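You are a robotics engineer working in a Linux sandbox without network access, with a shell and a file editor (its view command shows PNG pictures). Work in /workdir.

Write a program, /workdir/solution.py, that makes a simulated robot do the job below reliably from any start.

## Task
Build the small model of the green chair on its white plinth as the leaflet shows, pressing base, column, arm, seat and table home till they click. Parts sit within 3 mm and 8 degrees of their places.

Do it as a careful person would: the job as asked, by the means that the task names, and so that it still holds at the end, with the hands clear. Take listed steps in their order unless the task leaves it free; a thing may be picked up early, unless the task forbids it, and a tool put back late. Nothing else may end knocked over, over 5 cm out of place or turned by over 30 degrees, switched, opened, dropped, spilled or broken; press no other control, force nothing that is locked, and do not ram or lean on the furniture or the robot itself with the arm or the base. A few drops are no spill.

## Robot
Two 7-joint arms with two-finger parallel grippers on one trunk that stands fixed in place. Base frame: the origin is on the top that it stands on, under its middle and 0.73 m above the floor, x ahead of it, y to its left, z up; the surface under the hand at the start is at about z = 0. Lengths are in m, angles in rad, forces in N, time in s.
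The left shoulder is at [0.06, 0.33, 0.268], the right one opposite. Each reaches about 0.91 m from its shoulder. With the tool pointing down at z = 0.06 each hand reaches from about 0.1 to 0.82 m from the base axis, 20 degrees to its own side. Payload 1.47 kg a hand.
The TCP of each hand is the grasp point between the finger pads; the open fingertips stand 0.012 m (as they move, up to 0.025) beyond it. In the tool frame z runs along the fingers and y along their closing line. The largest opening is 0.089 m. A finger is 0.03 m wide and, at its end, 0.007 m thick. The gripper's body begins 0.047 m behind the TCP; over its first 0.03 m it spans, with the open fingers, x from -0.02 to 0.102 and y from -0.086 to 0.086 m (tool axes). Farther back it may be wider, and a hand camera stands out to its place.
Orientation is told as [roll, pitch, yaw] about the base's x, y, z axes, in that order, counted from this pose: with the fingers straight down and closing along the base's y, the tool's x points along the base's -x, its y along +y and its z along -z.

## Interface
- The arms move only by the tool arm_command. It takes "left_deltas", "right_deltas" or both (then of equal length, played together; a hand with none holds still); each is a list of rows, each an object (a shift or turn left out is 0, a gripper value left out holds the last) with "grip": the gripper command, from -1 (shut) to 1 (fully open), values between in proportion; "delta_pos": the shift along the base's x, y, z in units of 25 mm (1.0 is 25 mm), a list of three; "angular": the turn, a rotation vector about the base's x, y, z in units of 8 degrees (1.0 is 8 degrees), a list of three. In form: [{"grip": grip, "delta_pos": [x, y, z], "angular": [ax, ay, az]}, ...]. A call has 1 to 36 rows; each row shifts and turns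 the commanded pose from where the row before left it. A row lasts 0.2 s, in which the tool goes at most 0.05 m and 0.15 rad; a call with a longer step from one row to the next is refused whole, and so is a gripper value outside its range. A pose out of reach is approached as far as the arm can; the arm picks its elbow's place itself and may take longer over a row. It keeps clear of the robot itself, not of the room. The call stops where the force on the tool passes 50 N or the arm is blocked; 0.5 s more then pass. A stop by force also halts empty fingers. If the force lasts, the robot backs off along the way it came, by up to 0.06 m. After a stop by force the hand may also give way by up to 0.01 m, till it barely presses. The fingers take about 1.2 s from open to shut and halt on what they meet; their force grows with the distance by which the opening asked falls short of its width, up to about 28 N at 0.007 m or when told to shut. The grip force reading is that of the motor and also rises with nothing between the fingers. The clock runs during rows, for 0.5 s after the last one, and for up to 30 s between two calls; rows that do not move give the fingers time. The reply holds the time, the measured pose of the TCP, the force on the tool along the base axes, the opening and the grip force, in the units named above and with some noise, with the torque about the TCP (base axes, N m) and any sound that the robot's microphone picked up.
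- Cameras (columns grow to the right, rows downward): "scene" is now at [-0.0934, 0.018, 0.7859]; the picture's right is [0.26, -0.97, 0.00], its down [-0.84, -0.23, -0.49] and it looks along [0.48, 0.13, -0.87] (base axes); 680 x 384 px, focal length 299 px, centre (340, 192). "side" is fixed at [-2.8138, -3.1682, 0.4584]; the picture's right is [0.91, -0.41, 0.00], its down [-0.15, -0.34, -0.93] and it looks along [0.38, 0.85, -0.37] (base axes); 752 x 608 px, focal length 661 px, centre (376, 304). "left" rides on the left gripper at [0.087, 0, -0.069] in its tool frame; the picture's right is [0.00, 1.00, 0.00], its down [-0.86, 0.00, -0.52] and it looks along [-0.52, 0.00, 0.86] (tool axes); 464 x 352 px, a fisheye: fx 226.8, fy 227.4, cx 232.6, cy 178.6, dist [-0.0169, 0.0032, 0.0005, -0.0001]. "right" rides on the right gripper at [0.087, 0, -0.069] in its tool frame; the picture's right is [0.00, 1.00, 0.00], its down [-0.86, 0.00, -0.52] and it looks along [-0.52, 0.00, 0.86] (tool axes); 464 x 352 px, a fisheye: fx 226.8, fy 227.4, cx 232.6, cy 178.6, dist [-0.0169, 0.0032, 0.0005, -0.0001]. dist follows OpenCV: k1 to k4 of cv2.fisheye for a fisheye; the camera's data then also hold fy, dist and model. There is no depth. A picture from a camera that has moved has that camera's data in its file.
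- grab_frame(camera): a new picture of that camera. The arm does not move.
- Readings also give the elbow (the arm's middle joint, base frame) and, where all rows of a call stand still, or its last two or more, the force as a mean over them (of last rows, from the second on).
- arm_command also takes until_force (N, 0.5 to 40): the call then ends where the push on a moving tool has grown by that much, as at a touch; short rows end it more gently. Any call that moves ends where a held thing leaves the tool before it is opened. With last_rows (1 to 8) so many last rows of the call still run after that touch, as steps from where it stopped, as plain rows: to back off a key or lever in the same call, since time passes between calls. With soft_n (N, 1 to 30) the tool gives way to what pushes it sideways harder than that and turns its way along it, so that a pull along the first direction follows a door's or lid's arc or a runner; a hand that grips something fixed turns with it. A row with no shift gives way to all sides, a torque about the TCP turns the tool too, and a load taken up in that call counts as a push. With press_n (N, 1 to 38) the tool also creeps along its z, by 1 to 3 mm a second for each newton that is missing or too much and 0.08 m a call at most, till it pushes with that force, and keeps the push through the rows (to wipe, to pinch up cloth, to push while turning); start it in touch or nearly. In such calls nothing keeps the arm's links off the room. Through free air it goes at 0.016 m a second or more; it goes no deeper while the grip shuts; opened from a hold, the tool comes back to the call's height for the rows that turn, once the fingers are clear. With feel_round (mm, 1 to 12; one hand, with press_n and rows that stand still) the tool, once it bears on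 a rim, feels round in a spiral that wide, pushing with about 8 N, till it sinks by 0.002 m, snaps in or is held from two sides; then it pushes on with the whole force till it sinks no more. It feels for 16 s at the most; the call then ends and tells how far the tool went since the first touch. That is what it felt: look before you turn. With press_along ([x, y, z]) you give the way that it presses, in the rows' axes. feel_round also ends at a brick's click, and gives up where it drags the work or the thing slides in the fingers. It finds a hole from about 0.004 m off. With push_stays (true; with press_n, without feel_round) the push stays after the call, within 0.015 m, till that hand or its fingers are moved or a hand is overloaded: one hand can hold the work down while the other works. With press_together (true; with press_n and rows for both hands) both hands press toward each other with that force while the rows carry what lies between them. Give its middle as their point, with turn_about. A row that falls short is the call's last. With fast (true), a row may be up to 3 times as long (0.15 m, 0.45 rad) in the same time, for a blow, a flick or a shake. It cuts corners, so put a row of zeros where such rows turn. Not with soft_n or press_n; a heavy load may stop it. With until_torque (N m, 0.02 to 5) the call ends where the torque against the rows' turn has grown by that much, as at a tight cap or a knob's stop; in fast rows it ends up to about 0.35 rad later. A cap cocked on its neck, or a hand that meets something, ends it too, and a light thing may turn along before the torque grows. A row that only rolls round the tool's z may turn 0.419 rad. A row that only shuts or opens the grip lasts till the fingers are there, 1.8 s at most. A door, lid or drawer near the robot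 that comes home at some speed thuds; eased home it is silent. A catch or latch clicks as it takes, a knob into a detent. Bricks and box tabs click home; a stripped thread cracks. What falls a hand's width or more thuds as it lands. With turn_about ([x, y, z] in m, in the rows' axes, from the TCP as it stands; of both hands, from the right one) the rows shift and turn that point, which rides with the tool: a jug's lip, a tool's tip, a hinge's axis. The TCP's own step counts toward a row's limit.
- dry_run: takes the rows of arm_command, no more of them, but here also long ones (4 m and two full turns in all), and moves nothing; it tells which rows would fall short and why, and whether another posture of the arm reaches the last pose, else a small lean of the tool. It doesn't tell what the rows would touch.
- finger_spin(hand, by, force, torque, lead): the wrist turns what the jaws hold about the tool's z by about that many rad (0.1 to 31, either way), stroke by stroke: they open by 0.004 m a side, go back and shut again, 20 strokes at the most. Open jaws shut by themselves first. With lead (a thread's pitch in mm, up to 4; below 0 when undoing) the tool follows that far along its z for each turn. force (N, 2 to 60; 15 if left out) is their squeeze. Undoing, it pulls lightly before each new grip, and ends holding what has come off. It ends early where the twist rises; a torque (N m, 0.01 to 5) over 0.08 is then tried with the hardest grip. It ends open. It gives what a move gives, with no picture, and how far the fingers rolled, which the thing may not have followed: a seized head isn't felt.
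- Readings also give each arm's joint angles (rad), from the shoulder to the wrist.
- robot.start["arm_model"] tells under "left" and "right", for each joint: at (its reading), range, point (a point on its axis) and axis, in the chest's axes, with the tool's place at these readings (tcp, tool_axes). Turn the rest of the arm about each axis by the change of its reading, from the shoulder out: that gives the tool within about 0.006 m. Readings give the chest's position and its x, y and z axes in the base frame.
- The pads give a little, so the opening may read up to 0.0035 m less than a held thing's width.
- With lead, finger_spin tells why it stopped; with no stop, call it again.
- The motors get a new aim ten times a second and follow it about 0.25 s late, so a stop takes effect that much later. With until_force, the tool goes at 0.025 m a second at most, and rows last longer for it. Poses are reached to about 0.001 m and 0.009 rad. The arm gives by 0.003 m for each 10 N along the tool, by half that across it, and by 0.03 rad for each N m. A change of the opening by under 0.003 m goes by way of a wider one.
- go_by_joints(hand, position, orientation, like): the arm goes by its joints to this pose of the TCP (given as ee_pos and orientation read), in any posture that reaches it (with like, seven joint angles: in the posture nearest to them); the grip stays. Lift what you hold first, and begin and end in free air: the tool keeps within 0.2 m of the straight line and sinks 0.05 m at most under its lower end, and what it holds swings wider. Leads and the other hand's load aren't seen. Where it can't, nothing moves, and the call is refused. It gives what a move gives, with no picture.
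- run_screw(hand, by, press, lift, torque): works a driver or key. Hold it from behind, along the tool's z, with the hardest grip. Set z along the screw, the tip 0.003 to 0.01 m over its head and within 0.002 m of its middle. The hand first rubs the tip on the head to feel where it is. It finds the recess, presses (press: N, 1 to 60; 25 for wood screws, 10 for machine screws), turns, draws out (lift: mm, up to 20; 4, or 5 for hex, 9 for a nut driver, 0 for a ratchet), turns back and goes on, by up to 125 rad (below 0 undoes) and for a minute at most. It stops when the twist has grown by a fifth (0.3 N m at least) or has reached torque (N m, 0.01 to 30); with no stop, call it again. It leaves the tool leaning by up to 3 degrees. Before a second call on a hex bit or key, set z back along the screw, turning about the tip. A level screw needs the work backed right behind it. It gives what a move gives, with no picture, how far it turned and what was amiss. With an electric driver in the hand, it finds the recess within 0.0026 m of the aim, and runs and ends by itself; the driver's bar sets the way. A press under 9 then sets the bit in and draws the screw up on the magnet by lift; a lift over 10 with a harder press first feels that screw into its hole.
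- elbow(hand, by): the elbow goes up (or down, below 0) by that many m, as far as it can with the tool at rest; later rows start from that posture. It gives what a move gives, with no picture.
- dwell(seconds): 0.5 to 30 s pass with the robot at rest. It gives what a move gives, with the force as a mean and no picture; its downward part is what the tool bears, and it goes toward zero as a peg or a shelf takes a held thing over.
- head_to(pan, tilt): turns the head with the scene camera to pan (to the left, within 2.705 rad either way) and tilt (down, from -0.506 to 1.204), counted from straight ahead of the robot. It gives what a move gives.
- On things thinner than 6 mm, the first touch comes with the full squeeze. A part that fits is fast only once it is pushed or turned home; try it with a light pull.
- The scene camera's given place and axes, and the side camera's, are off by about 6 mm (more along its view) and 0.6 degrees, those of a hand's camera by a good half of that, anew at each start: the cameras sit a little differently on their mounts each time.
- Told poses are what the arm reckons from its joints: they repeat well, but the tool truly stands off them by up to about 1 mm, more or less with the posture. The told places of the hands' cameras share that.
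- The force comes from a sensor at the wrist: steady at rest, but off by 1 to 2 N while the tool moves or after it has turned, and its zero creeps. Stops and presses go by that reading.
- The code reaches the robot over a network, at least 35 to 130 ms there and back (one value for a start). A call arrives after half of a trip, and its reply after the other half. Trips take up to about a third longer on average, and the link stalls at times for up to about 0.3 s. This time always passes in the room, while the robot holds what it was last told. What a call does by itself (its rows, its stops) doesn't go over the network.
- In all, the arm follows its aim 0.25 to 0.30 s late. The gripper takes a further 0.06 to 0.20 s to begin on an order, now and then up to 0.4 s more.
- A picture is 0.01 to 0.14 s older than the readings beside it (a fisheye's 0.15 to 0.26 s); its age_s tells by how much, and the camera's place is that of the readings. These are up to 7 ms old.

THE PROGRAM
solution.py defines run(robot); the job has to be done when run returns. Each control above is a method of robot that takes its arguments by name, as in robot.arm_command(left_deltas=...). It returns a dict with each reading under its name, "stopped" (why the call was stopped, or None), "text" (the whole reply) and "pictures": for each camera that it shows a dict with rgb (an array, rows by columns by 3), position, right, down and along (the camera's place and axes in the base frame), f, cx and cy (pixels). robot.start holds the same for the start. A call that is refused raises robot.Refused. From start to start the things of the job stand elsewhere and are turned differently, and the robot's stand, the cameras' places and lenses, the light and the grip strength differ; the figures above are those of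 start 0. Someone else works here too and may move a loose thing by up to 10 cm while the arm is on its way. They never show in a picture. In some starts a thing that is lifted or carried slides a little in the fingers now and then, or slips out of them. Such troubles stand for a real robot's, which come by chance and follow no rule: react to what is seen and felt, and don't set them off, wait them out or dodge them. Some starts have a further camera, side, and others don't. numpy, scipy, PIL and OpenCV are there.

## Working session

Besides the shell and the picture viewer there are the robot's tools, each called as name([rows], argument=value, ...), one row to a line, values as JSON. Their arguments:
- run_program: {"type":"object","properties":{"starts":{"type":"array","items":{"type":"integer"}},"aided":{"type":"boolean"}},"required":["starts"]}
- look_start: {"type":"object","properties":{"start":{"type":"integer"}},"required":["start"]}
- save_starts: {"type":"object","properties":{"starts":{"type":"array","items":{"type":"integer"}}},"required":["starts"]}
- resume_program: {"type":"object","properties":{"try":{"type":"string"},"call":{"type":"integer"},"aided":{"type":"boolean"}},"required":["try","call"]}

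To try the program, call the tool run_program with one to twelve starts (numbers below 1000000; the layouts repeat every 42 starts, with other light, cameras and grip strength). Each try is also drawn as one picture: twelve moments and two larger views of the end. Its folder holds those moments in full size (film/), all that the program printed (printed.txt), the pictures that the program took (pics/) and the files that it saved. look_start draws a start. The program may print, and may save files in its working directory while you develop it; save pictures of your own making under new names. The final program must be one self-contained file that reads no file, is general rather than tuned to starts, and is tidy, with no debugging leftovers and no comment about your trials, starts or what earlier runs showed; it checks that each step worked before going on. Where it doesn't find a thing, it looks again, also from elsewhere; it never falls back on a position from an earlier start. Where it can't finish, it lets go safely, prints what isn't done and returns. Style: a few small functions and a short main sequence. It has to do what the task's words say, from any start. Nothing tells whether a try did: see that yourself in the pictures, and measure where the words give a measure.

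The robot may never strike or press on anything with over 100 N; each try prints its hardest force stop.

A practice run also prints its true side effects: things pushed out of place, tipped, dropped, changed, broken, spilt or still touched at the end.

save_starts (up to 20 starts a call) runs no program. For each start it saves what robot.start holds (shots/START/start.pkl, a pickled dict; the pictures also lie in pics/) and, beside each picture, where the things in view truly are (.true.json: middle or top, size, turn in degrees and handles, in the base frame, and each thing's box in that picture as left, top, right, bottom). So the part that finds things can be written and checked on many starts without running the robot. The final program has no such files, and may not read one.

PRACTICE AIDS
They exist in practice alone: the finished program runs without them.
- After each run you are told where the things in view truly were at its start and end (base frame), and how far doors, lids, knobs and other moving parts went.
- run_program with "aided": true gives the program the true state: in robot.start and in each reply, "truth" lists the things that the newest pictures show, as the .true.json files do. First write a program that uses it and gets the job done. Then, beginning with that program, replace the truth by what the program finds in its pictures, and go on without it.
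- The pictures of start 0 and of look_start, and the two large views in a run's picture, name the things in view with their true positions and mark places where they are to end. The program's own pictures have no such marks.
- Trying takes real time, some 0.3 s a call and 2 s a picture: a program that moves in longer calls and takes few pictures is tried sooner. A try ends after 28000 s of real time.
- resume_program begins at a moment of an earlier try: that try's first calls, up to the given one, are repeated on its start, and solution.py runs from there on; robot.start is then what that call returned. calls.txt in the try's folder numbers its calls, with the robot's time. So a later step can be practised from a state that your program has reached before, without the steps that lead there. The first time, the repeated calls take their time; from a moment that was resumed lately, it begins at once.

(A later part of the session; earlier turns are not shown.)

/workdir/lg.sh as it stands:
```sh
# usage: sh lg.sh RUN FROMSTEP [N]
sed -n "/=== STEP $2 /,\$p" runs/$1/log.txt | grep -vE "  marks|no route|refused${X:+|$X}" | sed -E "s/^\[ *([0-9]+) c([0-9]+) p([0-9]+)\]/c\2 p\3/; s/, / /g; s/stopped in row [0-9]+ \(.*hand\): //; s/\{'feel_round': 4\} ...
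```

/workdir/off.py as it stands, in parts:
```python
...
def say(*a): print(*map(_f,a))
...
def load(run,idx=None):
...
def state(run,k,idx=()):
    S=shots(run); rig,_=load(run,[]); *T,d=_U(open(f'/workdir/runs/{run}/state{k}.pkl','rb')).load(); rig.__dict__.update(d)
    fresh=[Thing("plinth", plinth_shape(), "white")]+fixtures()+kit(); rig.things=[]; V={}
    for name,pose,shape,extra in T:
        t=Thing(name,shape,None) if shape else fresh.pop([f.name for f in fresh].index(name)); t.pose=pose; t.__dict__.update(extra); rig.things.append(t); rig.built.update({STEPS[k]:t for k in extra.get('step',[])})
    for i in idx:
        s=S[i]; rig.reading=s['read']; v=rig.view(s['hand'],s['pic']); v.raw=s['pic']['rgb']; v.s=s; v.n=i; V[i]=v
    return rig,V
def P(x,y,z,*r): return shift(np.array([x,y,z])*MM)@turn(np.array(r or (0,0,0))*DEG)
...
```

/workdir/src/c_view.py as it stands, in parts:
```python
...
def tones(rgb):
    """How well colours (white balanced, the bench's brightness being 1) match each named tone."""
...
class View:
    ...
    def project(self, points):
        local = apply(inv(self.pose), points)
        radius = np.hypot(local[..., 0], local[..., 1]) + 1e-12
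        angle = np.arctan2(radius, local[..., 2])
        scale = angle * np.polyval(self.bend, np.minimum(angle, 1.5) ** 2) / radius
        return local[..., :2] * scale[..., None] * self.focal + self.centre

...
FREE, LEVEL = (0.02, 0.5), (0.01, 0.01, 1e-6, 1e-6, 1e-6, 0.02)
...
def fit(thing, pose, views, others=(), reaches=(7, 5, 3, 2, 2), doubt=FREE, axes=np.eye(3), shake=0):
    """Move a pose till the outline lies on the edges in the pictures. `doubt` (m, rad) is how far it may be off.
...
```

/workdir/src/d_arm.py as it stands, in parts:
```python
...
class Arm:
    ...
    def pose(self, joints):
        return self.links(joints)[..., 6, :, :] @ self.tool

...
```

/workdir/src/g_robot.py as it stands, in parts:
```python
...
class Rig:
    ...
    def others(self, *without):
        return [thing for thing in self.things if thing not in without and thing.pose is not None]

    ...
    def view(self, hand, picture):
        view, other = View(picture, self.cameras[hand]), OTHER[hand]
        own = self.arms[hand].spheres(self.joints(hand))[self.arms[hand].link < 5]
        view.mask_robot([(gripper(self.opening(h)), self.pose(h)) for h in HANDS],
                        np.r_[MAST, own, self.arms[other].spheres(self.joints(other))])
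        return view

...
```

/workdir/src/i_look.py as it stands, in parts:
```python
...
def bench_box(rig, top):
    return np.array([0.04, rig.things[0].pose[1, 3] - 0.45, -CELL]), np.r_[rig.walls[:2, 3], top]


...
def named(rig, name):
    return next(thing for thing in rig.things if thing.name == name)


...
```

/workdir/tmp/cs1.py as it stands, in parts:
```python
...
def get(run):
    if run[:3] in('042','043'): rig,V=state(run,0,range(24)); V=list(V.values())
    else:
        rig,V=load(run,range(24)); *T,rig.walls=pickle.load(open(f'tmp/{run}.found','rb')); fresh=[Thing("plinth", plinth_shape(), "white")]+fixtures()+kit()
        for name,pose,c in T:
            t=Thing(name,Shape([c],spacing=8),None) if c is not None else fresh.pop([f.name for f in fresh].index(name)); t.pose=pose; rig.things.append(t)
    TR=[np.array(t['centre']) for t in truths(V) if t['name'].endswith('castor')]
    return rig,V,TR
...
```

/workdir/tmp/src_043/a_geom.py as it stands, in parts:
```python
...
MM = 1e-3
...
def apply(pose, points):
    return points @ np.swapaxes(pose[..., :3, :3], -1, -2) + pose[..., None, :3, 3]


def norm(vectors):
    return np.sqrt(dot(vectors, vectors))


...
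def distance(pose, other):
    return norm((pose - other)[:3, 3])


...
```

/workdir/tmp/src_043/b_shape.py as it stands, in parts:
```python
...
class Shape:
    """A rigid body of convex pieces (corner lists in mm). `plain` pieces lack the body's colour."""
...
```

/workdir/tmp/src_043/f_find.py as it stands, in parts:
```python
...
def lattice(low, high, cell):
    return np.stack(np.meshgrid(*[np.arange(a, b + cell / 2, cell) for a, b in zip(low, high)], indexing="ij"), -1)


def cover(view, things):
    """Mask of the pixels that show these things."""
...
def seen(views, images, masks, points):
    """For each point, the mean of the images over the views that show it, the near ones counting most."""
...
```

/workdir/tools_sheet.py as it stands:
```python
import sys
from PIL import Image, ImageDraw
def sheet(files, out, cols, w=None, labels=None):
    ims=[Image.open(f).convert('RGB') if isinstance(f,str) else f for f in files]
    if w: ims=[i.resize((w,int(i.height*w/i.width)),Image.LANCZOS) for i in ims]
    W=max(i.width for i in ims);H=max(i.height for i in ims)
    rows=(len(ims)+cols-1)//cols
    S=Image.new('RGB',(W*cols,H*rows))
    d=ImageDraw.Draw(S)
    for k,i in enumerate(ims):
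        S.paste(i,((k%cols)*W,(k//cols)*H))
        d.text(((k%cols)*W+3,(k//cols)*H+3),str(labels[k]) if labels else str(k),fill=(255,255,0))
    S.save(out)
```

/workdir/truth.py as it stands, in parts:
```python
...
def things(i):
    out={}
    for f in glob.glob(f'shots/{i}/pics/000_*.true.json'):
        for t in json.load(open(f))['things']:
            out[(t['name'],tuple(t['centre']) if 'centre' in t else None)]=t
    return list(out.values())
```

```bash
cd /workdir && cat off.py tfind.py ed.py sv.py tmp/cs1.py; grep -E "FAILED|=== STEP|table rest|strip|parts board|leaflet" runs/046_start16/log.txt | cut -c1-140 | head -50
```

```text
import pickle, numpy as np, cv2, sys, time, types, glob, os
from PIL import Image
from tools_sheet import sheet
def _f(x):
    if isinstance(x,np.ndarray) and x.shape==(4,4): return '<%s %s>'%(np.round(x[:3,3]*1e3,1).tolist(),np.round(rotvec(x)/DEG,1).tolist())
    if isinstance(x,np.ndarray): return str(np.round(x,3).tolist())
    if isinstance(x,(float,np.floating)): return '%.4g'%x
    return str(x)
VERBOSE=[0]
def log(*a):
    if VERBOSE[0]: print(*map(_f,a))
def say(*a): print(*map(_f,a))
for f in sorted(glob.glob('/workdir/src/*.py')): exec(compile(open(f).read(),f,'exec'))
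np.set_printoptions(precision=2,suppress=True,linewidth=200)
def shots(run):
    out=[]
    with open(f'/workdir/runs/{run}/shots.pkl','rb') as f:
        while 1:
            try: out.append(pickle.load(f))
            except EOFError: return out
def pin_y(run):
    i=int(run.split('start')[1])%42
    return .104+{25:50,9:400,**{k:100 for k in (2,3,6,13,22,34,37)},**{k:200 for k in (30,31,41)}}.get(i,0)/1e3
def load(run,idx=None):
    S=shots(run); r0=dict(S[0]['read']); r0.setdefault('arm_model',pickle.load(open('/workdir/shots/0/start.pkl','rb'))['arm_model'])
    r0['pictures']={**pickle.load(open('/workdir/shots/0/start.pkl','rb'))['pictures'],**({s['hand']:s['pic'] for s in S[:2]} if S[0]['hand']!=S[1]['hand'] else {})}
    rig=Rig(types.SimpleNamespace(start=r0)); V=[]
    for i,s in enumerate(S):
        if idx is not None and i not in idx: continue
        rig.reading=s['read']; v=rig.view(s['hand'],s['pic']); v.raw=s['pic']['rgb']; v.s=s; v.n=i; V.append(v)
    if os.path.exists(f'/workdir/tmp/{run}.mount'):
        for h,m in pickle.load(open(f'/workdir/tmp/{run}.mount','rb')).items(): rig.cameras[h].mount=m
    return rig,V
def truths(V):
    out=[]
    for v in V[::-1]:
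        for t in v.s['truth'] or []:
            if not any(o['name']==t['name'] and norm(np.subtract(o['centre'],t['centre']))<(.012 if 'castor' in t['name'] or 'marker' in t['name'] else .2) for o in out): out.append(t)
    return out
def overlay(v,thing,pose,size=300,others=(),zoom=1.15):
    p,o,e,c=outline_errors(thing,pose,v,2,others); uv=v.project(apply(pose,thing.shape.corners))
    m=(uv.min(0)+uv.max(0))/2; k=size/(np.ptp(uv,axis=0).max()*zoom+8)
    im=cv2.warpAffine(v.raw,np.array([[k,0,size/2-k*m[0]],[0,k,size/2-k*m[1]]]),(size,size),flags=cv2.INTER_CUBIC)
    im=(255*(im/max(np.percentile(im,99),1)).clip(0,1)**.75).astype(np.uint8)
    for q,ee,cc in zip((v.project(p)-m)*k+size/2,e,c): cv2.circle(im,q.round().astype(int),1,(0,255,0) if abs(ee)<1 and cc>.4 else (255,0,0),-1)
    return Image.fromarray(im)
SURVEYS=[os.path.basename(p) for p in sorted(glob.glob('/workdir/runs/02[45]_*'))]
class _U(pickle.Unpickler):
    def persistent_load(s,n): return globals()[n]
def state(run,k,idx=()):
    S=shots(run); rig,_=load(run,[]); *T,d=_U(open(f'/workdir/runs/{run}/state{k}.pkl','rb')).load(); rig.__dict__.update(d)
    fresh=[Thing("plinth", plinth_shape(), "white")]+fixtures()+kit(); rig.things=[]; V={}
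    for name,pose,shape,extra in T:
        t=Thing(name,shape,None) if shape else fresh.pop([f.name for f in fresh].index(name)); t.pose=pose; t.__dict__.update(extra); rig.things.append(t); rig.built.update({STEPS[k]:t for k in extra.get('step',[])})
    for i in idx:
        s=S[i]; rig.reading=s['read']; v=rig.view(s['hand'],s['pic']); v.raw=s['pic']['rgb']; v.s=s; v.n=i; V[i]=v
    return rig,V
def P(x,y,z,*r): return shift(np.array([x,y,z])*MM)@turn(np.array(r or (0,0,0))*DEG)
def lean(T): return '%d°'%round(np.arccos(np.clip(-T[2,2],-1,1))/DEG)
# offline survey on recorded scan pictures; saves tmp/RUN.found
from off import *
def tilt(T): return round(np.arccos(np.clip(T[2,2],-1,1))/DEG)
VERBOSE[0]='-v' in sys.argv
def report(things,TR):
    out=[]
    for p in things:
        if not isinstance(p,Part): continue
        if p.pose is None: out.append(p.name+' NONE'); continue
        c=[t_ for t_ in TR if t_['name'].endswith(p.name)]
        c=min(c,key=lambda c:norm(c['centre']-p.middle())); e=(p.middle()-c['centre'])*1e3
        if p.name=='star base': e=np.array([norm((p.pose[:3,3]-c['centre'])[:2])*1e3-7.7,0,e[2]])
        tt=tilt(p.pose) if p.name!='sign' else min(tilt(p.pose),180-tilt(p.pose))
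        ok=norm(e)<4.5 and abs(tt-c['tilt'])<(25 if p.name=='castor' else 8)
        if not ok or p.sure<.6: out.append('%s %.2f%s'%(p.name,p.sure,'' if ok else ' BAD %s t%d/%d'%(e.round().astype(int).tolist(),tt,c['tilt'])))
    return ' | '.join(out)
if __name__=='__main__':
  for run in [a for a in sys.argv[1:] if a!='-v'] or SURVEYS:
    rig,V=load(run,range(24)); TR=truths(V); t0=time.time()
    if not os.path.exists(f'/workdir/tmp/{run}.mount'):
        for c in rig.cameras.values(): calibrate(c,V)
        pickle.dump({h:c.mount for h,c in rig.cameras.items()},open(f'/workdir/tmp/{run}.mount','wb'))
    rig.walls=find_walls(V); plinth=Thing('plinth',plinth_shape(),'white',shift(.409,pin_y(run),0)); rig.things=[plinth]
    low,high=bench_box(rig,0)
    for t in fixtures(): t.pose,_=find_fixture(t,V,low,high-.03*X,rig.things); rig.things.append(t)
    rig.things+=kit(); find_parts(rig,V)
    pickle.dump([(t.name,t.pose,t.shape.corners/MM if t.tone is None else None) for t in rig.things]+[rig.walls],open(f'tmp/{run}.found','wb'))
    print(run,round(time.time()-t0),report(rig.things,TR),flush=True)
import sys
def ed(f,*pairs):
    f=f if '.' in f else [x for x in __import__('glob').glob('/workdir/src/'+f+'*.py')][0]
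    s=open(f).read()
    for a,b in zip(pairs[::2],pairs[1::2]):
        if s.count(a)!=1: print('!! MATCHES',s.count(a),f,a[:70]); continue
        s=s.replace(a,b)
    open(f,'w').write(s)
def cut(f,a,b,new):
    f=f if '.' in f else __import__('glob').glob('/workdir/src/'+f+'*.py')[0]
    s=open(f).read(); i=s.index(a); j=s.index(b,i) if b else len(s); open(f,'w').write(s[:i]+new+s[j:])
# usage: python sv.py RUN idx... [z=ZOOM@x,y,z(mm)]  -> tmp/a.png
from off import *
run=sys.argv[1]; idx=[int(a) for a in sys.argv[2:] if '=' not in a]; z=[a[2:] for a in sys.argv[2:] if a.startswith('z=')]
rig,V=load(run,idx); ims=[]
for v in V:
    im=v.raw
    if z:
        k,p=z[0].split('@'); k=float(k); uv=v.project(np.array([eval(p)])*MM)[0]
        im=cv2.warpAffine(v.raw,np.array([[k,0,170-k*uv[0]],[0,k,170-k*uv[1]]]),(340,340),flags=cv2.INTER_CUBIC)
    ims.append(Image.fromarray((255*(im/np.percentile(im,99.5)).clip(0,1)**.8).astype(np.uint8)[::-1,::-1]))
sheet(ims,'tmp/a.png',min(len(ims),4 if z else 3))
# blob ranking of castors for alternative tones
import sys; sys.path.insert(0,'/workdir')
from off import *
import off
RUNS=[r for r in sorted(os.listdir('runs')) if r[:3] in('042','043') and os.path.exists(f'runs/{r}/state0.pkl')]+[r for r in SURVEYS+['040_start1','040_start25','040_start3'] if os.path.exists(f'tmp/{r}.found')]
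def get(run):
    if run[:3] in('042','043'): rig,V=state(run,0,range(24)); V=list(V.values())
    else:
        rig,V=load(run,range(24)); *T,rig.walls=pickle.load(open(f'tmp/{run}.found','rb')); fresh=[Thing("plinth", plinth_shape(), "white")]+fixtures()+kit()
        for name,pose,c in T:
            t=Thing(name,Shape([c],spacing=8),None) if c is not None else fresh.pop([f.name for f in fresh].index(name)); t.pose=pose; rig.things.append(t)
    TR=[np.array(t['centre']) for t in truths(V) if t['name'].endswith('castor')]
    return rig,V,TR
_t=tones
def variants(rgb):
    m=_t(rgb); k=cv2.getStructuringElement(cv2.MORPH_ELLIPSE,(5,5))
    m['closed']=cv2.morphologyEx(m['black'].astype(np.float32),cv2.MORPH_CLOSE,k)
    m['dclosed']=cv2.morphologyEx(m['dark'].astype(np.float32),cv2.MORPH_CLOSE,k)
    return m
if __name__=='__main__':
  off.__dict__['tones']=variants
  for run in RUNS[int(sys.argv[1])::2]:
    rig,V,TR=get(run); cs=[t for t in rig.things if t.name=='castor']; low,high=bench_box(rig,.104)
    S=Search(V,low,high,rig.others(*cs),rig.walls); o=[]
    for t in rig.others(*cs):
        if isinstance(t,Part): S.exclude(t,.005)
    for tone in('black','closed','dark','dclosed'):
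        vol=S.volume(tone); vol-=ndimage.grey_opening(np.where(S.taken,1,vol),(7,7,1),mode='nearest')*~S.taken
        w=[ndimage.gaussian_filter(np.maximum(vol,0),s*cs[0].shape.radius/CELL,truncate=2.5,mode='nearest') for s in(.4,1)]; w=w[0]-.8*w[1]
        pk=np.argwhere((w==ndimage.maximum_filter(w,5))&(w>.01)); P_=S.points[tuple(pk.T)]; W=w[tuple(pk.T)]; D=cdist(P_,TR)
        tr=[W[D[:,j]<.013].max(initial=0) for j in range(len(TR))]; f=np.where(D.min(1)>.025,W,0)
        o.append('%.2f/%.2f%s'%(min(tr),f.max(),(P_[f.argmax()]*1e3).round().astype(int).tolist() if f.max()>.6*min(tr) else ''))
    print(run,len(TR),' | '.join(o),flush=True)
[  78 c68 p24] leaflet 1.632 <[541.3, 106.2, 0.0] [0.0, 0.0, 0.0]>
[  84 c68 p24] parts board 0.8337 <[337.4, 355.2, -0.0] [-0.0, -0.0, 0.1]>
[  90 c68 p24] table rest 0.77 <[239.0, 128.6, -0.0] [-0.0, -0.0, -2.1]>
[  95 c68 p24] strip 0.606 <[314.6, -127.2, -0.0] [-0.0, 0.0, -0.1]>
[ 264 c84 p28] === STEP 0 sign cpu 69.24
[ 510 c231 p66] FAILED the sign is nowhere to be seen
[ 606 c301 p83] === STEP 1 castor cpu 180.7
[ 670 c356 p91] === STEP 2 castor cpu 191.5
[ 716 c397 p98] === STEP 3 castor cpu 198.5
[ 782 c462 p111] === STEP 4 castor cpu 210.4
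[ 857 c528 p124] === STEP 5 castor cpu 224.3
[1000 c633 p155] FAILED the castor is nowhere to be seen
[1020 c643 p158] FAILED no hand can grasp the tablet
[1160 c747 p189] FAILED the tablet is nowhere to be seen
[1305 c845 p220] FAILED the tablet is nowhere to be seen
[1341 c868 p224] FAILED the fingers did not close on the castor as they should
[1394 c915 p233] FAILED the fingers did not close on the castor as they should
[1480 c983 p253] FAILED the castor is nowhere to be seen
[1591 c1088 p277] === STEP 6 star base cpu 471.3
[1667 c1131 p286] === STEP 7 column cpu 481.3
[1744 c1179 p294] === STEP 8 swing arm cpu 486.6
[1884 c1261 p308] === STEP 9 seat cpu 500.1
[1979 c1312 p317] === STEP 10 table cpu 510.1
[2163 c1423 p337] === STEP 11 tablet cpu 541.7
[2239 c1491 p357] FAILED the tablet is nowhere to be seen
[2317 c1556 p377] FAILED the tablet is nowhere to be seen
[2433 c1646 p405] FAILED the tablet is nowhere to be seen
```

```bash
cd /workdir && export OMP_NUM_THREADS=1 && grep -h -E "table rest|strip|parts board" runs/04[2-6]*/log.txt | awk '{print}' | sed -E 's/^\[.*p24\] //' | paste - - - | sed -E 's/, -?0\.0\] \[-?0\.0, -?0\.0//g' | cut -c1-150 | head -40
cat > tmp/fx.py <<'E'
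import sys; sys.path.insert(0,'/workdir')
from off import *
ims=[]
for run in sys.argv[1:]:
    rig,V=state(run,0,range(24)); V=list(V.values()); low,high=bench_box(rig,0)
    cells=lattice((*low[:2],.0119),(*high[:2],.0119),2*MM)[:,:,0]; others=rig.things[:2]
    rgb=np.dstack([seen(V,[v.rgb[...,k] for v in V],[v.clear for v in V],cells) for k in range(3)])
    votes=[np.where(cover(view, others), -1, 2 * match['oak'] - match["wood"] - match["white"]) for view in V for match in [tones(view.rgb)]]
    votes=seen(V,votes,[v.clear for v in V],cells)
    ims+= [Image.fromarray((rgb[::-1,::-1]*130).clip(0,255).astype(np.uint8)),Image.fromarray(((votes[::-1,::-1]+1)*100).clip(0,255).astype(np.uint8)).convert('RGB')]
sheet(ims,'tmp/a.png',2)
E
python tmp/fx.py 046_start16 046_start19
```

```text
parts board 0.9459 <[361.6, 348.3, 0.1]>	table rest 0.7486 <[274.6, -167.1, -0.3]>	strip 1.179 <[236.9, 103.4, 0.4]>
parts board 0.9167 <[361.6, 348.8, 0.0]>	table rest 0.6735 <[265.9, -165.8, 0.8]>	strip 1.095 <[225.0, 91.2, -7.6]>
parts board 0.9533 <[315.9, 363.2, -4.2]>	table rest 0.776 <[274.1, -167.2, 0.0]>	strip 1.24 <[207.4, 117.5, -4.7]>
parts board 0.9857 <[348.7, 337.9, 2.2]>	table rest 0.7746 <[274.5, -168.0, -0.2]>	strip 1.255 <[239.5, 103.6, -0.2]>
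parts board 0.9611 <[366.8, 462.9, -5.3]>	table rest 0.8485 <[205.6, -70.7, -1.8]>	strip 1.247 <[234.4, 211.4, -1.5]>
parts board 1.259 <[336.6, 398.6, 2.6]>	table rest 0.7872 <[273.7, -118.1, -0.3]>	strip 1.178 <[239.0, 153.6, -0.0]>
parts board 0.9919 <[360.9, 348.1, -0.1]>	table rest 0.709 <[273.8, -167.2, -0.2]>	strip 1.242 <[238.0, 97.2, -7.3]>
parts board 1.151 <[293.5, 443.2, -2.8]>	table rest 0.9432 <[284.8, -58.1, 0.4]>	strip 1.27 <[238.3, 203.3, 0.1]>
parts board 0.9682 <[374.6, 335.1, 0.8]>	table rest 0.7163 <[283.0, -160.6, 0.6]>	strip 1.197 <[238.1, 103.8, -0.1]>
parts board 1.039 <[363.7, 331.8, -1.7]>	table rest 0.7241 <[266.2, -166.1, 4.3]>	strip 1.362 <[248.6, 94.6, -5.5]>
parts board 0.966 <[340.2, 350.1, -1.6]>	table rest 0.6827 <[274.4, -165.5, 0.0]>	strip 1.106 <[224.5, 115.7, -1.2]>
parts board 0.9754 <[362.3, 347.6, 0.1]>	table rest 0.7267 <[274.7, -168.5, -0.3]>	strip 1.08 <[255.7, 106.0, 2.3]>
parts board 0.9456 <[361.7, 348.2, 0.1]>	table rest 0.7426 <[274.6, -167.1, -0.4]>	strip 1.155 <[236.9, 103.5, 0.3]>
parts board 0.9666 <[315.7, 362.9, -4.1]>	table rest 0.799 <[274.5, -167.4, 0.0]>	strip 1.257 <[207.4, 117.0, -4.7]>
parts board 0.9838 <[348.7, 337.9, 2.1]>	table rest 0.7787 <[274.4, -167.8, -0.2]>	strip 1.248 <[239.3, 103.8, -0.2]>
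parts board 0.9762 <[366.9, 462.8, -5.3]>	table rest 0.8265 <[205.7, -70.9, -1.9]>	strip 1.255 <[234.2, 211.2, -1.6]>
parts board 0.9872 <[360.7, 348.2, -0.1]>	table rest 0.7058 <[273.9, -167.4, -0.0]>	strip 1.245 <[237.8, 97.3, -7.5]>
parts board 0.9598 <[374.6, 335.0, 0.8]>	table rest 0.7154 <[283.3, -160.9, 0.7]>	strip 1.169 <[237.8, 104.0, -0.1]>
parts board 1.039 <[363.7, 331.8, -1.6]>	table rest 0.7187 <[266.2, -166.0, 4.3]>	strip 1.351 <[248.8, 94.6, -5.5]>
parts board 1.008 <[367.5, 358.5, 2.6]>	table rest 0.732 <[273.8, -167.7, -0.3]>	strip 1.179 <[238.5, 103.6, -0.1]>
parts board 0.8337 <[337.4, 355.2, 0.1]>	table rest 0.77 <[239.0, 128.6, -2.1]>	strip 0.606 <[314.6, -127.2, -0.1]>
parts board 0.8759 <[338.4, 342.5, -3.4]>	table rest 0.7324 <[275.0, -166.8, -0.1]>	strip 1.101 <[239.6, 103.9, -0.1]>
parts board 0.9218 <[360.6, 348.2, 0.0]>	table rest 0.7104 <[273.8, -154.7, -4.1]>	strip 1.119 <[239.1, 104.2, -0.1]>
parts board 0.8933 <[355.1, 356.4, 0.7]>	table rest 0.7082 <[275.4, -167.2, -0.1]>	strip 1.068 <[240.3, 104.0, -0.0]>
parts board 0.8924 <[369.3, 373.1, -0.1]>	table rest 0.7293 <[274.7, -167.4, -0.2]>	strip 1.175 <[248.6, 111.3, 4.3]>
parts board 0.9207 <[329.4, 447.7, 2.3]>	table rest 0.7265 <[275.4, -66.9, 0.0]>	strip 1.116 <[240.4, 203.4, -0.1]>
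```

View /workdir/tmp/a.png

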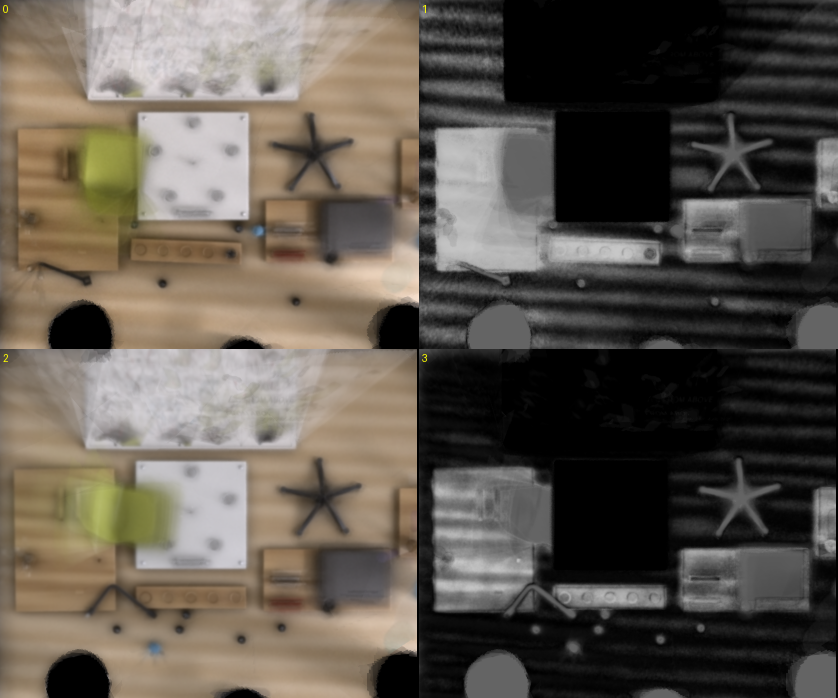

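```bash
cd /workdir && export OMP_NUM_THREADS=1 && cat > tmp/fx2.py <<'E'
import sys; sys.path.insert(0,'/workdir'); sys.path.insert(0,'/workdir/tmp')
from off import *
import cs1
RUNS=[r for r in sorted(os.listdir('runs')) if r[:3] in('046',) and os.path.exists(f'runs/{r}/state0.pkl')]+cs1.RUNS[14:]
def margin(thing,V,low,high,others):
    cells, reach = lattice((*low[:2], 0.0119), (*high[:2], 0.0119), 2 * MM)[:, :, 0], 0.24
    votes = [np.where(cover(view, others), -1, 2 * match[thing.tone] - match["wood"] - match["white"]) for view in V for match in [view.tones]]
    votes = seen(V, votes, [view.clear for view in V], cells)
    offsets = lattice((-reach, -reach, 0.0119), (reach, reach, 0.0119), 2 * MM)[:, :, 0]
    gap = Shape([np.concatenate(thing.shape.hulls[0].points / MM * [[X + Y + Z], [X + Y]])]).distance(offsets)
    inside, ring = (gap < 0) * (1 + 5 * (gap > -0.015)), (gap < 0.018) & (thing.shape.distance(offsets) > 0.003)
    o=[]
    for vv in (votes,np.maximum(votes,np.median(votes))):
        sc=np.max([cv2.filter2D(vv,-1,ndimage.rotate(inside / inside.sum() - ring / ring.sum(), yaw, reshape=False, order=1),borderType=cv2.BORDER_REPLICATE) for yaw in range(-20,21,2)],0)
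        d=norm((cells-thing.pose[:3,3])[...,:2]); o.append('%.2f/%.2f'%(sc[d<.01].max(),sc[d>.04].max()))
    return ' '.join(o)
for run in RUNS[int(sys.argv[1])::2]:
    if run[:3]=='046': rig,V=state(run,0,range(24)); V=list(V.values())
    else: rig,V,_=cs1.get(run)
    if run=='046_start16': rig.things[3].pose=P(274,-169,0); rig.things[4].pose=P(239,104,0)
    for v in V: v.tones=tones(v.rgb)
    low,high=bench_box(rig,0)
    print(run,' | '.join(margin(rig.things[k],V,low,high-.03*X,rig.things[:k]) for k in (2,3,4)),flush=True)
E
(timeout 560 python tmp/fx2.py 0 > tmp/o0 2>&1 & timeout 560 python tmp/fx2.py 1 > tmp/o1 2>&1; wait); cat tmp/o0 tmp/o1 | cut -c1-120 | head -50
```

```text
046_start11 1.01/0.79 0.98/0.76 | 0.73/0.58 0.72/0.56 | 1.18/0.95 1.18/0.94
046_start17 0.87/0.70 0.85/0.67 | 0.73/0.57 0.73/0.55 | 1.10/0.96 1.09/0.95
046_start19 0.89/0.64 0.88/0.60 | 0.71/0.54 0.70/0.53 | 1.07/0.89 1.07/0.88
046_start22 0.92/0.67 0.90/0.66 | 0.73/0.53 0.72/0.52 | 1.12/0.88 1.12/0.87
024_start5 1.09/0.84 1.01/0.76 | 0.97/0.75 0.95/0.72 | 0.99/0.80 0.98/0.80
025_start13 1.04/0.74 1.01/0.72 | 0.77/0.56 0.77/0.52 | 1.17/0.96 1.17/0.95
025_start21 0.97/0.69 0.95/0.68 | 0.70/0.52 0.69/0.51 | 1.06/0.84 1.06/0.83
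025_start25 1.24/0.87 1.17/0.84 | 0.77/0.67 0.77/0.66 | 1.16/0.97 1.16/0.97
025_start36 0.82/0.62 0.81/0.59 | 0.73/0.57 0.72/0.55 | 1.10/0.90 1.09/0.90
025_start48 0.93/0.71 0.90/0.67 | 0.92/0.66 0.90/0.64 | 1.28/1.07 1.27/1.06
046_start16 0.84/0.71 0.81/0.69 | 0.68/0.77 0.62/0.66 | 0.94/1.00 0.94/0.98
046_start18 0.92/0.73 0.91/0.71 | 0.71/0.59 0.70/0.58 | 1.12/0.92 1.12/0.91
046_start20 0.89/0.67 0.89/0.65 | 0.73/0.56 0.72/0.55 | 1.17/0.94 1.17/0.93
024_start24 0.95/0.68 0.94/0.67 | 0.62/0.53 0.61/0.52 | 1.00/0.81 0.99/0.80
024_start9 1.06/0.80 1.02/0.78 | 0.92/0.68 0.92/0.67 | 1.08/0.88 1.08/0.87
025_start15 1.16/0.87 1.14/0.86 | 0.74/0.63 0.73/0.62 | 1.10/0.95 1.10/0.94
025_start23 1.19/0.86 1.17/0.85 | 0.67/0.58 0.66/0.54 | 1.16/0.92 1.16/0.92
025_start30 1.10/0.85 1.07/0.82 | 0.76/0.60 0.75/0.55 | 1.34/1.11 1.34/1.09
025_start39 0.96/0.64 0.94/0.63 | 0.75/0.59 0.75/0.54 | 1.16/0.97 1.16/0.95
025_start75 0.94/0.65 0.90/0.63 | 0.70/0.62 0.67/0.55 | 1.21/1.01 1.20/0.98
```

```bash
cd /workdir && X="pregrasp|sits|in hand|vs truth|lowered|stem|pressed" W=190 sh lg.sh 046_start19 8 40
```

```text
c723 p144 === STEP 8 swing arm cpu 192.7
c741 p147 swing arm 0.65 0.92 <[208.8 179.7 14.3] [12.6 -95.0 -71.2]>
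c741 p147 move swing arm False 7.15 right take 0.90 2° leave 0.62 6° 0 <[-10.2 36.4 4.2] [-35.4 -106.1 106.1]> <[434.9 -203.1 11.3] [27.7 -86.6 -48.2]>
c751 p148 width 0 0.00
c753 p148 FAILED the fingers did not close on the swing arm as they should
c766 p151 swing arm 0.63 0.92 <[208.7 180.0 13.8] [11.8 -95.3 -72.2]>
c766 p151 move swing arm False 6.96 right take 0.91 2° leave 0.94 6° 0 <[-10.2 36.4 4.2] [86.6 -28.9 -28.9]> <[351.7 -92.2 11.3] [-67.3 -96.7 -122.4]>
c775 p152 met at <[0.1 -0.0 -3.0] [-0.0 0.0 0.0]>
c776 p152 FAILED something is in the way to the swing arm
c790 p155 swing arm 0.63 0.90 <[209.0 179.9 14.4] [11.6 -95.1 -72.1]>
c790 p155 move swing arm False 7.1 right take 0.86 2° leave 0.65 6° 0 <[-10.2 36.4 4.2] [86.6 -28.9 -28.9]> <[404.4 -218.3 11.3] [13.1 -92.6 -63.1]>
c800 p156 width 0 0.00
c802 p156 FAILED the fingers did not close on the swing arm as they should
c872 p176 seat 0.46 0.81 <[614.6 -261.9 -0.1] [-24.8 2.7 168.8]>
c872 p176 table 0.70 0.83 <[324.1 -164.3 18.4] [-0.4 -0.5 -10.3]>
c872 p176 tablet 0.88 0.91 <[276.4 -86.0 12.0] [-0.0 -0.0 -0.0]>
c872 p176 bottle 0.38 0.79 <[138.3 176.4 -3.1] [-1.0 -0.6 -149.3]>
c872 p176 swing arm 0.54 0.86 <[209.5 181.2 14.2] [8.8 -94.7 -73.7]>
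c872 p176 FAILED the swing arm is nowhere to be seen
c883 p179 swing arm 0.63 0.83 <[208.2 180.6 13.8] [9.8 -96.2 -74.1]>
c883 p179 move swing arm False 7.33 right take 0.95 10° leave 0.64 15° 0 <[-6.5 34.9 4.2] [-26.8 -112.3 112.3]> <[431.3 -195.0 11.3] [27.9 -86.4 -48.0]>
c892 p180 met at <[0.0 -1.7 -3.9] [-0.0 0.0 0.1]>
c893 p180 FAILED something is in the way to the swing arm
c909 p183 swing arm 0.61 0.84 <[208.8 180.8 14.2] [9.9 -96.0 -73.9]>
c909 p183 move swing arm False 6.88 right take 0.87 2° leave 0.73 6° 0 <[-10.2 36.4 4.2] [-35.4 -106.1 106.1]> <[462.8 -171.1 11.3] [42.5 -78.0 -31.2]>
c919 p184 width 0 0.00
c921 p184 FAILED the fingers did not close on the swing arm as they should
c924 p184 END cpu 275.2
```

```bash
cd /workdir && export OMP_NUM_THREADS=1 && python sv.py 046_start19 144 145 146 147 151 155 179 183 z=2.5@205,210,14; sed -n '/^74[5-9] /p;/^75[0-2] /p;/^77[2-6] /p' runs/046_start19/moves.txt | cut -c1-200; cat src/d_arm.py | head -80
```

```text
745 go_by_joints right <[500.4, -59.1, 324.0] [172.5, 36.6, 15.0]> [1.6, -1.7, -0.2] w17.3 {} 
746 go_by_joints right <[225.5, 204.0, 87.2] [-159.8, -78.4, 1.3]> [1.4, -1.7, 0.3] w17.3 {} 
747 dwell right <[226.6, 204.6, 87.8] [-159.8, -78.4, 1.3]> [1.2, -1.6, -0.2] w17.3 {} 
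749 arm_command right <[224.8, 204.9, 49.2] [-160.2, -77.6, 1.5]> [0.0, 0.0, 0.2] w17.3 {'until_force': 5} 
750 arm_command right <[224.6, 205.1, 40.1] [-160.2, -77.6, 1.5]> [0.0, 0.1, 0.7] w17.3 {'until_force': 4} stopped in row 9 (right hand): the force on the tool changed by as much as was asked; the com
751 arm_command right <[225.0, 206.1, 42.6] [-160.2, -77.6, 1.3]> [0.1, -0.4, 4.1] w0.0 {} 
752 arm_command right <[225.0, 206.1, 42.8] [-160.2, -77.6, 1.5]> [-0.1, -0.1, -0.2] w16.8 {} 
772 dwell right <[226.6, 204.3, 87.3] [77.0, -162.0, -3.0]> [-1.2, -1.0, -1.7] w16.5 {} 
774 arm_command right <[224.7, 204.2, 48.0] [76.9, -161.8, -3.3]> [-0.1, -0.1, -0.1] w16.5 {'until_force': 5} 
775 arm_command right <[225.1, 205.1, 40.1] [76.9, -161.8, -3.3]> [-0.3, -0.5, 0.9] w16.5 {'until_force': 4} stopped in row 9 (right hand): the force on the tool changed by as much as was asked; the c
776 arm_command right <[226.9, 203.5, 87.5] [76.8, -161.9, -3.6]> [-0.2, -0.4, 0.0] w16.5 {} 
# ---------------------------------------------------------------- arm kinematics

# Spheres (x, y, z, radius in mm from the shoulder) round each link of the left arm at zero joint angles.
LINK_SPHERES = [
    [(0, 0, -280, 64), (0, 0, -210, 50), (0, 0, -160, 50), (0, 0, -110, 50), (0, 0, -55, 52), (0, 0, 0, 62)],
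    [(0, -50, 0, 52), (0, -85, 0, 52), (0, -90, 55, 48), (0, -80, 110, 52), (0, -40, 115, 52), (0, 0, 125, 58),
     (0, 0, 175, 48)],
    [(0, 0, 220, 50), (20, 0, 260, 52), (52, 0, 293, 54), (52, 40, 293, 46)],
    [(52, 82, 293, 48), (15, 85, 335, 44), (-22, 80, 375, 48), (-25, 40, 380, 46), (-25, 0, 385, 52),
     (-25, 0, 440, 45)],
    [(-25, 0, 490, 44), (-25, 0, 535, 44), (-25, 30, 585, 40), (-25, 42, 635, 44)],
    [(-25, -10, 635, 43), (-25, -50, 635, 45), (-65, -35, 635, 45), (-101, 0, 630, 52), (-101, 0, 680, 43),
     (-101, 0, 720, 43)]]
MAST = np.array([(-0.01, 0, z, 0.06 if z < 0.13 else 0.04) for z in np.arange(0, 0.75, 0.04)] + [(-0.06, 0, 0.78, 0.11)])
# The angles within which each joint is kept, and about how far it moves the hand for each radian.
USUAL = np.array([(-1.9, 1.9), (-0.8, 9), (-1.9, 1.9), (-9, 9), (-9, 9), (0.15, 9), (-9, 9)])
LEVERS = np.array([0.5, 0.5, 0.4, 0.5, 0.3, 0.3, 0.12])
ARM_GAP, SELF_GAP, ROOM = 0.018, 0.036, 0.015
TRAVEL_GAPS = np.array([0.022, 0.025, 0.035])  # for the arm, the hand and its load


class Arm:
    """Kinematics of one 7-joint arm: spherical shoulder, offset elbow and offset wrist."""

    def __init__(self, model, chest):
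        self.axes = unit(np.array(model["axis"]))
        self.points = np.array(model["point"]) + chest
        self.tool = shift(model["tcp"] + chest)
        self.tool[:3, :3] = np.array(model["tool_axes"]).T
        self.limits = np.array(model["range"])
        links = self.links(-np.array(model["at"]))
        self.points = np.array([apply(link, p[None])[0] for link, p in zip(links, self.points)])
        self.axes = np.round([link[:3, :3] @ axis for link, axis in zip(links, self.axes)])
        self.tool = links[6] @ self.tool
        self.tool[:3, :3] = np.round(self.tool[:3, :3])
        self.link = np.repeat(range(6), [len(spheres) for spheres in LINK_SPHERES])
        self.body = np.concatenate(LINK_SPHERES) * MM * [1, np.sign(self.points[0, 1]), 1, 1]
        self.body[:, :3] += self.points[0]

    def links(self, joints):
        """Displacement of each link from the zero posture, shape (..., 7, 4, 4)."""
        joints = np.asarray(joints)
        links = np.zeros(joints.shape + (4, 4))
        turns = Rotation.from_rotvec((joints[..., None] * self.axes).reshape(-1, 3)).as_matrix()
        links[..., :3, :3] = turns.reshape(joints.shape + (3, 3))
        links[..., :3, 3] = self.points - (links[..., :3, :3] @ self.points[..., None])[..., 0]
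        links[..., 3, 3] = 1
        for k in range(1, 7):
            links[..., k, :, :] = links[..., k - 1, :, :] @ links[..., k, :, :]
        return links

    def limited(self, joints, margin=0.12):
        return joints.clip(*(self.limits + [margin, -margin]).T).clip(*USUAL.T)

    def pose(self, joints):
        return self.links(joints)[..., 6, :, :] @ self.tool

    def spheres(self, joints):
        centres = apply(self.links(joints)[..., self.link, :, :], self.body[:, None, :3])[..., 0, :]
        return np.concatenate([centres, self.body[:, 3:] + 0 * centres[..., :1]], -1)

    def postures(self, pose, margin=0.12):
        """Elbow-up postures that reach a pose, one for each sampled angle of the last joint."""
        shoulder, elbow, wrist, flange = self.points[[0, 3, 5, 6]]
        upper, lower = elbow - shoulder, wrist - elbow
        sign = self.axes.sum(1)
        q7 = np.linspace(*self.limits[6], 701)
        last = pose @ inv(self.tool)
        r6 = last[:3, :3] @ Rotation.from_rotvec(-q7[:, None] * self.axes[6]).as_matrix()
        reach = apply(last, flange[None]) + r6 @ (wrist - flange) - shoulder
        bend = (dot(reach, reach) - upper @ upper - lower @ lower) / (2 * norm(upper) * norm(lower))
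        q4 = np.arccos(np.clip(bend, -1, 1)) + np.arctan2(upper[0], upper[2]) - np.arctan2(lower[0], lower[2])
        r4 = Rotation.from_rotvec(q4[:, None] * Y).as_matrix()
        line, aim = unit(upper + r4 @ lower), unit(reach)
        across, axis6 = np.cross(line, Y), r6[:, :, 1]
        side = axis6 - aim * dot(aim, axis6)[:, None]
        cos = -dot(r4[:, :, 2], line) * dot(aim, axis6) / (dot(r4[:, :, 2], across) * norm(side) + 1e-12)
        up = np.cross(aim, unit(side))
        swivel = cos[:, None] * unit(side) + (np.sqrt(np.clip(1 - cos ** 2, 0, 1)) * np.sign(up[:, 2]))[:, None] * up
        swivel = unit(swivel)
```

View /workdir/tmp/a.png

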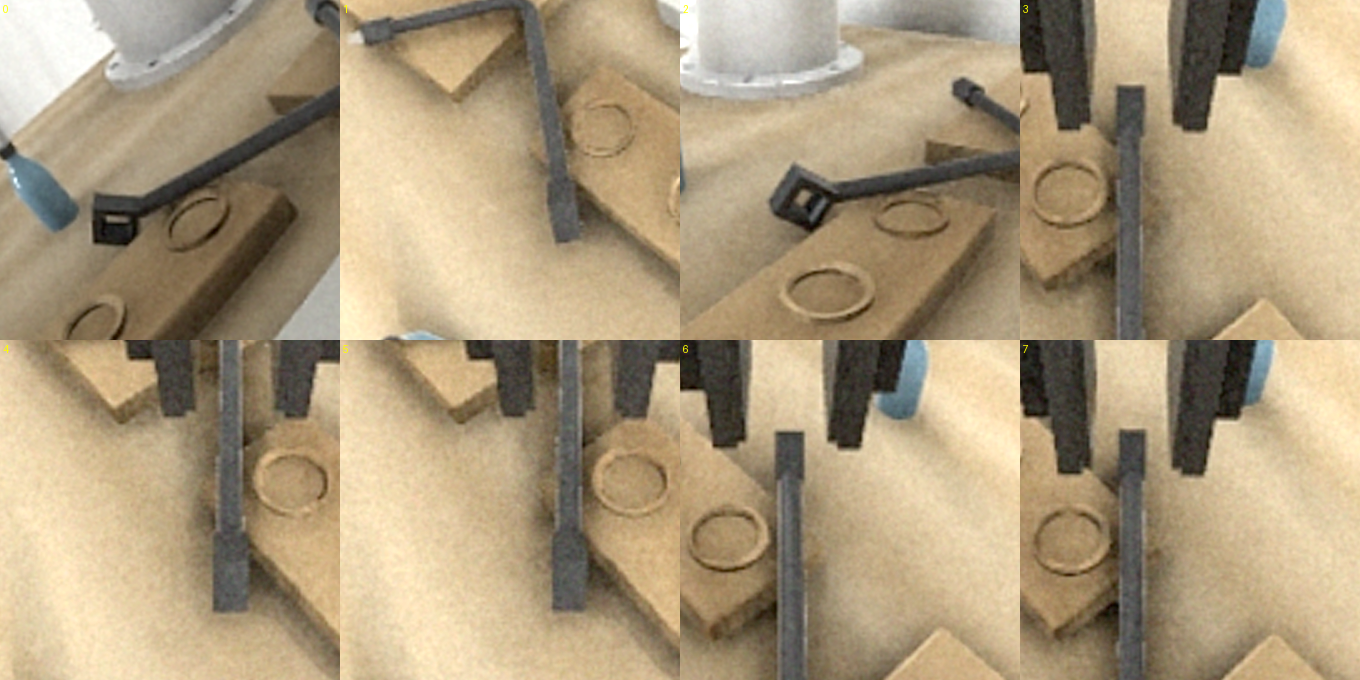

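```bash
cd /workdir && export OMP_NUM_THREADS=1 && cat > tmp/rg.py <<'E'
import sys; sys.path.insert(0,'/workdir')
from off import *
rig,V=state('046_start19',8,[144,145,146,147,151]); strip=named(rig,'strip'); ims=[]
strip.pose=fit(strip,strip.pose,list(V.values()),rig.others(strip),(4,3,2),LEVEL); say(strip.pose)
for v in V.values():
    k=3; uv=v.project(np.array([[240,170,14]])*MM)[0]
    im=cv2.warpAffine(v.raw,np.array([[k,0,220-k*uv[0]],[0,k,220-k*uv[1]]]),(440,440),flags=cv2.INTER_CUBIC)
    for y in np.arange(-2,3)*float(sys.argv[1]):
        for z,c in ((12,(255,0,0)),(float(sys.argv[3]),(0,0,255))):
            a=np.linspace(0,6.28,24); p=np.c_[float(sys.argv[2])*np.cos(a),y+float(sys.argv[2])*np.sin(a),0*a+z]*MM
            for q in (v.project(apply(strip.pose,p))-uv)*k+220: cv2.circle(im,q.round().astype(int),1,c,-1)
    ims.append(Image.fromarray(im))
sheet(ims,'tmp/a.png',3)
E
python tmp/rg.py 44 12 16.5; grep -h "castor" runs/046_start11/log.txt | head -8 | cut -c1-110; python - <<'E'
import json,glob
for f in glob.glob('/workdir/shots/0/pics/*scene*.true.json')+glob.glob('/workdir/shots/0/*scene*.true.json'):
    d=json.load(open(f)); d=d if isinstance(d,list) else d.get('things',d)
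    for t in d:
        if 'castor' in t['name']: print(t['name'],t['centre'],t.get('size'))
E
```

```text
<[239.3, 109.3, -0.0] [0.0, -0.0, 0.1]>
[ 198 c72 p24] castor 0.4336 0.8356 <[271.7, 185.7, 1.9] [24.4, 33.5, 163.5]> 0.4422 0.821 <[272.1, 183.5, 3.0
[ 202 c72 p24] castor 0.3196 0.9407 <[162.7, -3.6, 1.2] [-14.2, 4.1, -138.8]> 0.305 0.9411 <[162.0, -3.8, 1.4]
[ 206 c72 p24] castor 0.265 0.9198 <[152.8, 237.0, 9.4] [-9.8, 95.9, -37.0]> 0.2699 0.908 <[155.2, 229.2, 12.4
[ 211 c72 p24] castor 0.2798 0.8147 <[431.3, -47.0, 15.0] [127.5, 99.2, -47.4]> 0.4098 0.6829 <[377.3, 231.2, 
[ 215 c72 p24] castor 0.4115 0.7227 <[373.3, 228.7, 6.2] [67.5, -44.5, 137.2]> 0.4077 0.6335 <[376.5, 216.2, 1
[ 288 c131 p37] === STEP 1 castor cpu 55.14
[ 309 c149 p41] castor 0.5331 0.8449 <[164.3, -3.3, 1.4] [2.1, 0.1, 63.8]> 0.5331 0.8231 <[165.1, -3.4, 1.5] [
[ 315 c149 p41] move castor True 0.6076 right take 0.3884 10° leave 0.2192 10° 0 <[3.8, 0.0, 30.7] [179.3, -0.
model castor [0.177, 0.325, 0.011] [0.016, 0.016, 0.022]
model castor [0.279, 0.225, 0.011] [0.016, 0.016, 0.022]
model castor [0.163, -0.056, 0.011] [0.016, 0.016, 0.022]
model castor [0.239, 0.105, 0.024] [0.016, 0.016, 0.022]
model castor [0.157, 0.253, 0.011] [0.016, 0.016, 0.022]
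castor strip [0.239, 0.104, 0.007] [0.22, 0.044, 0.014]
```

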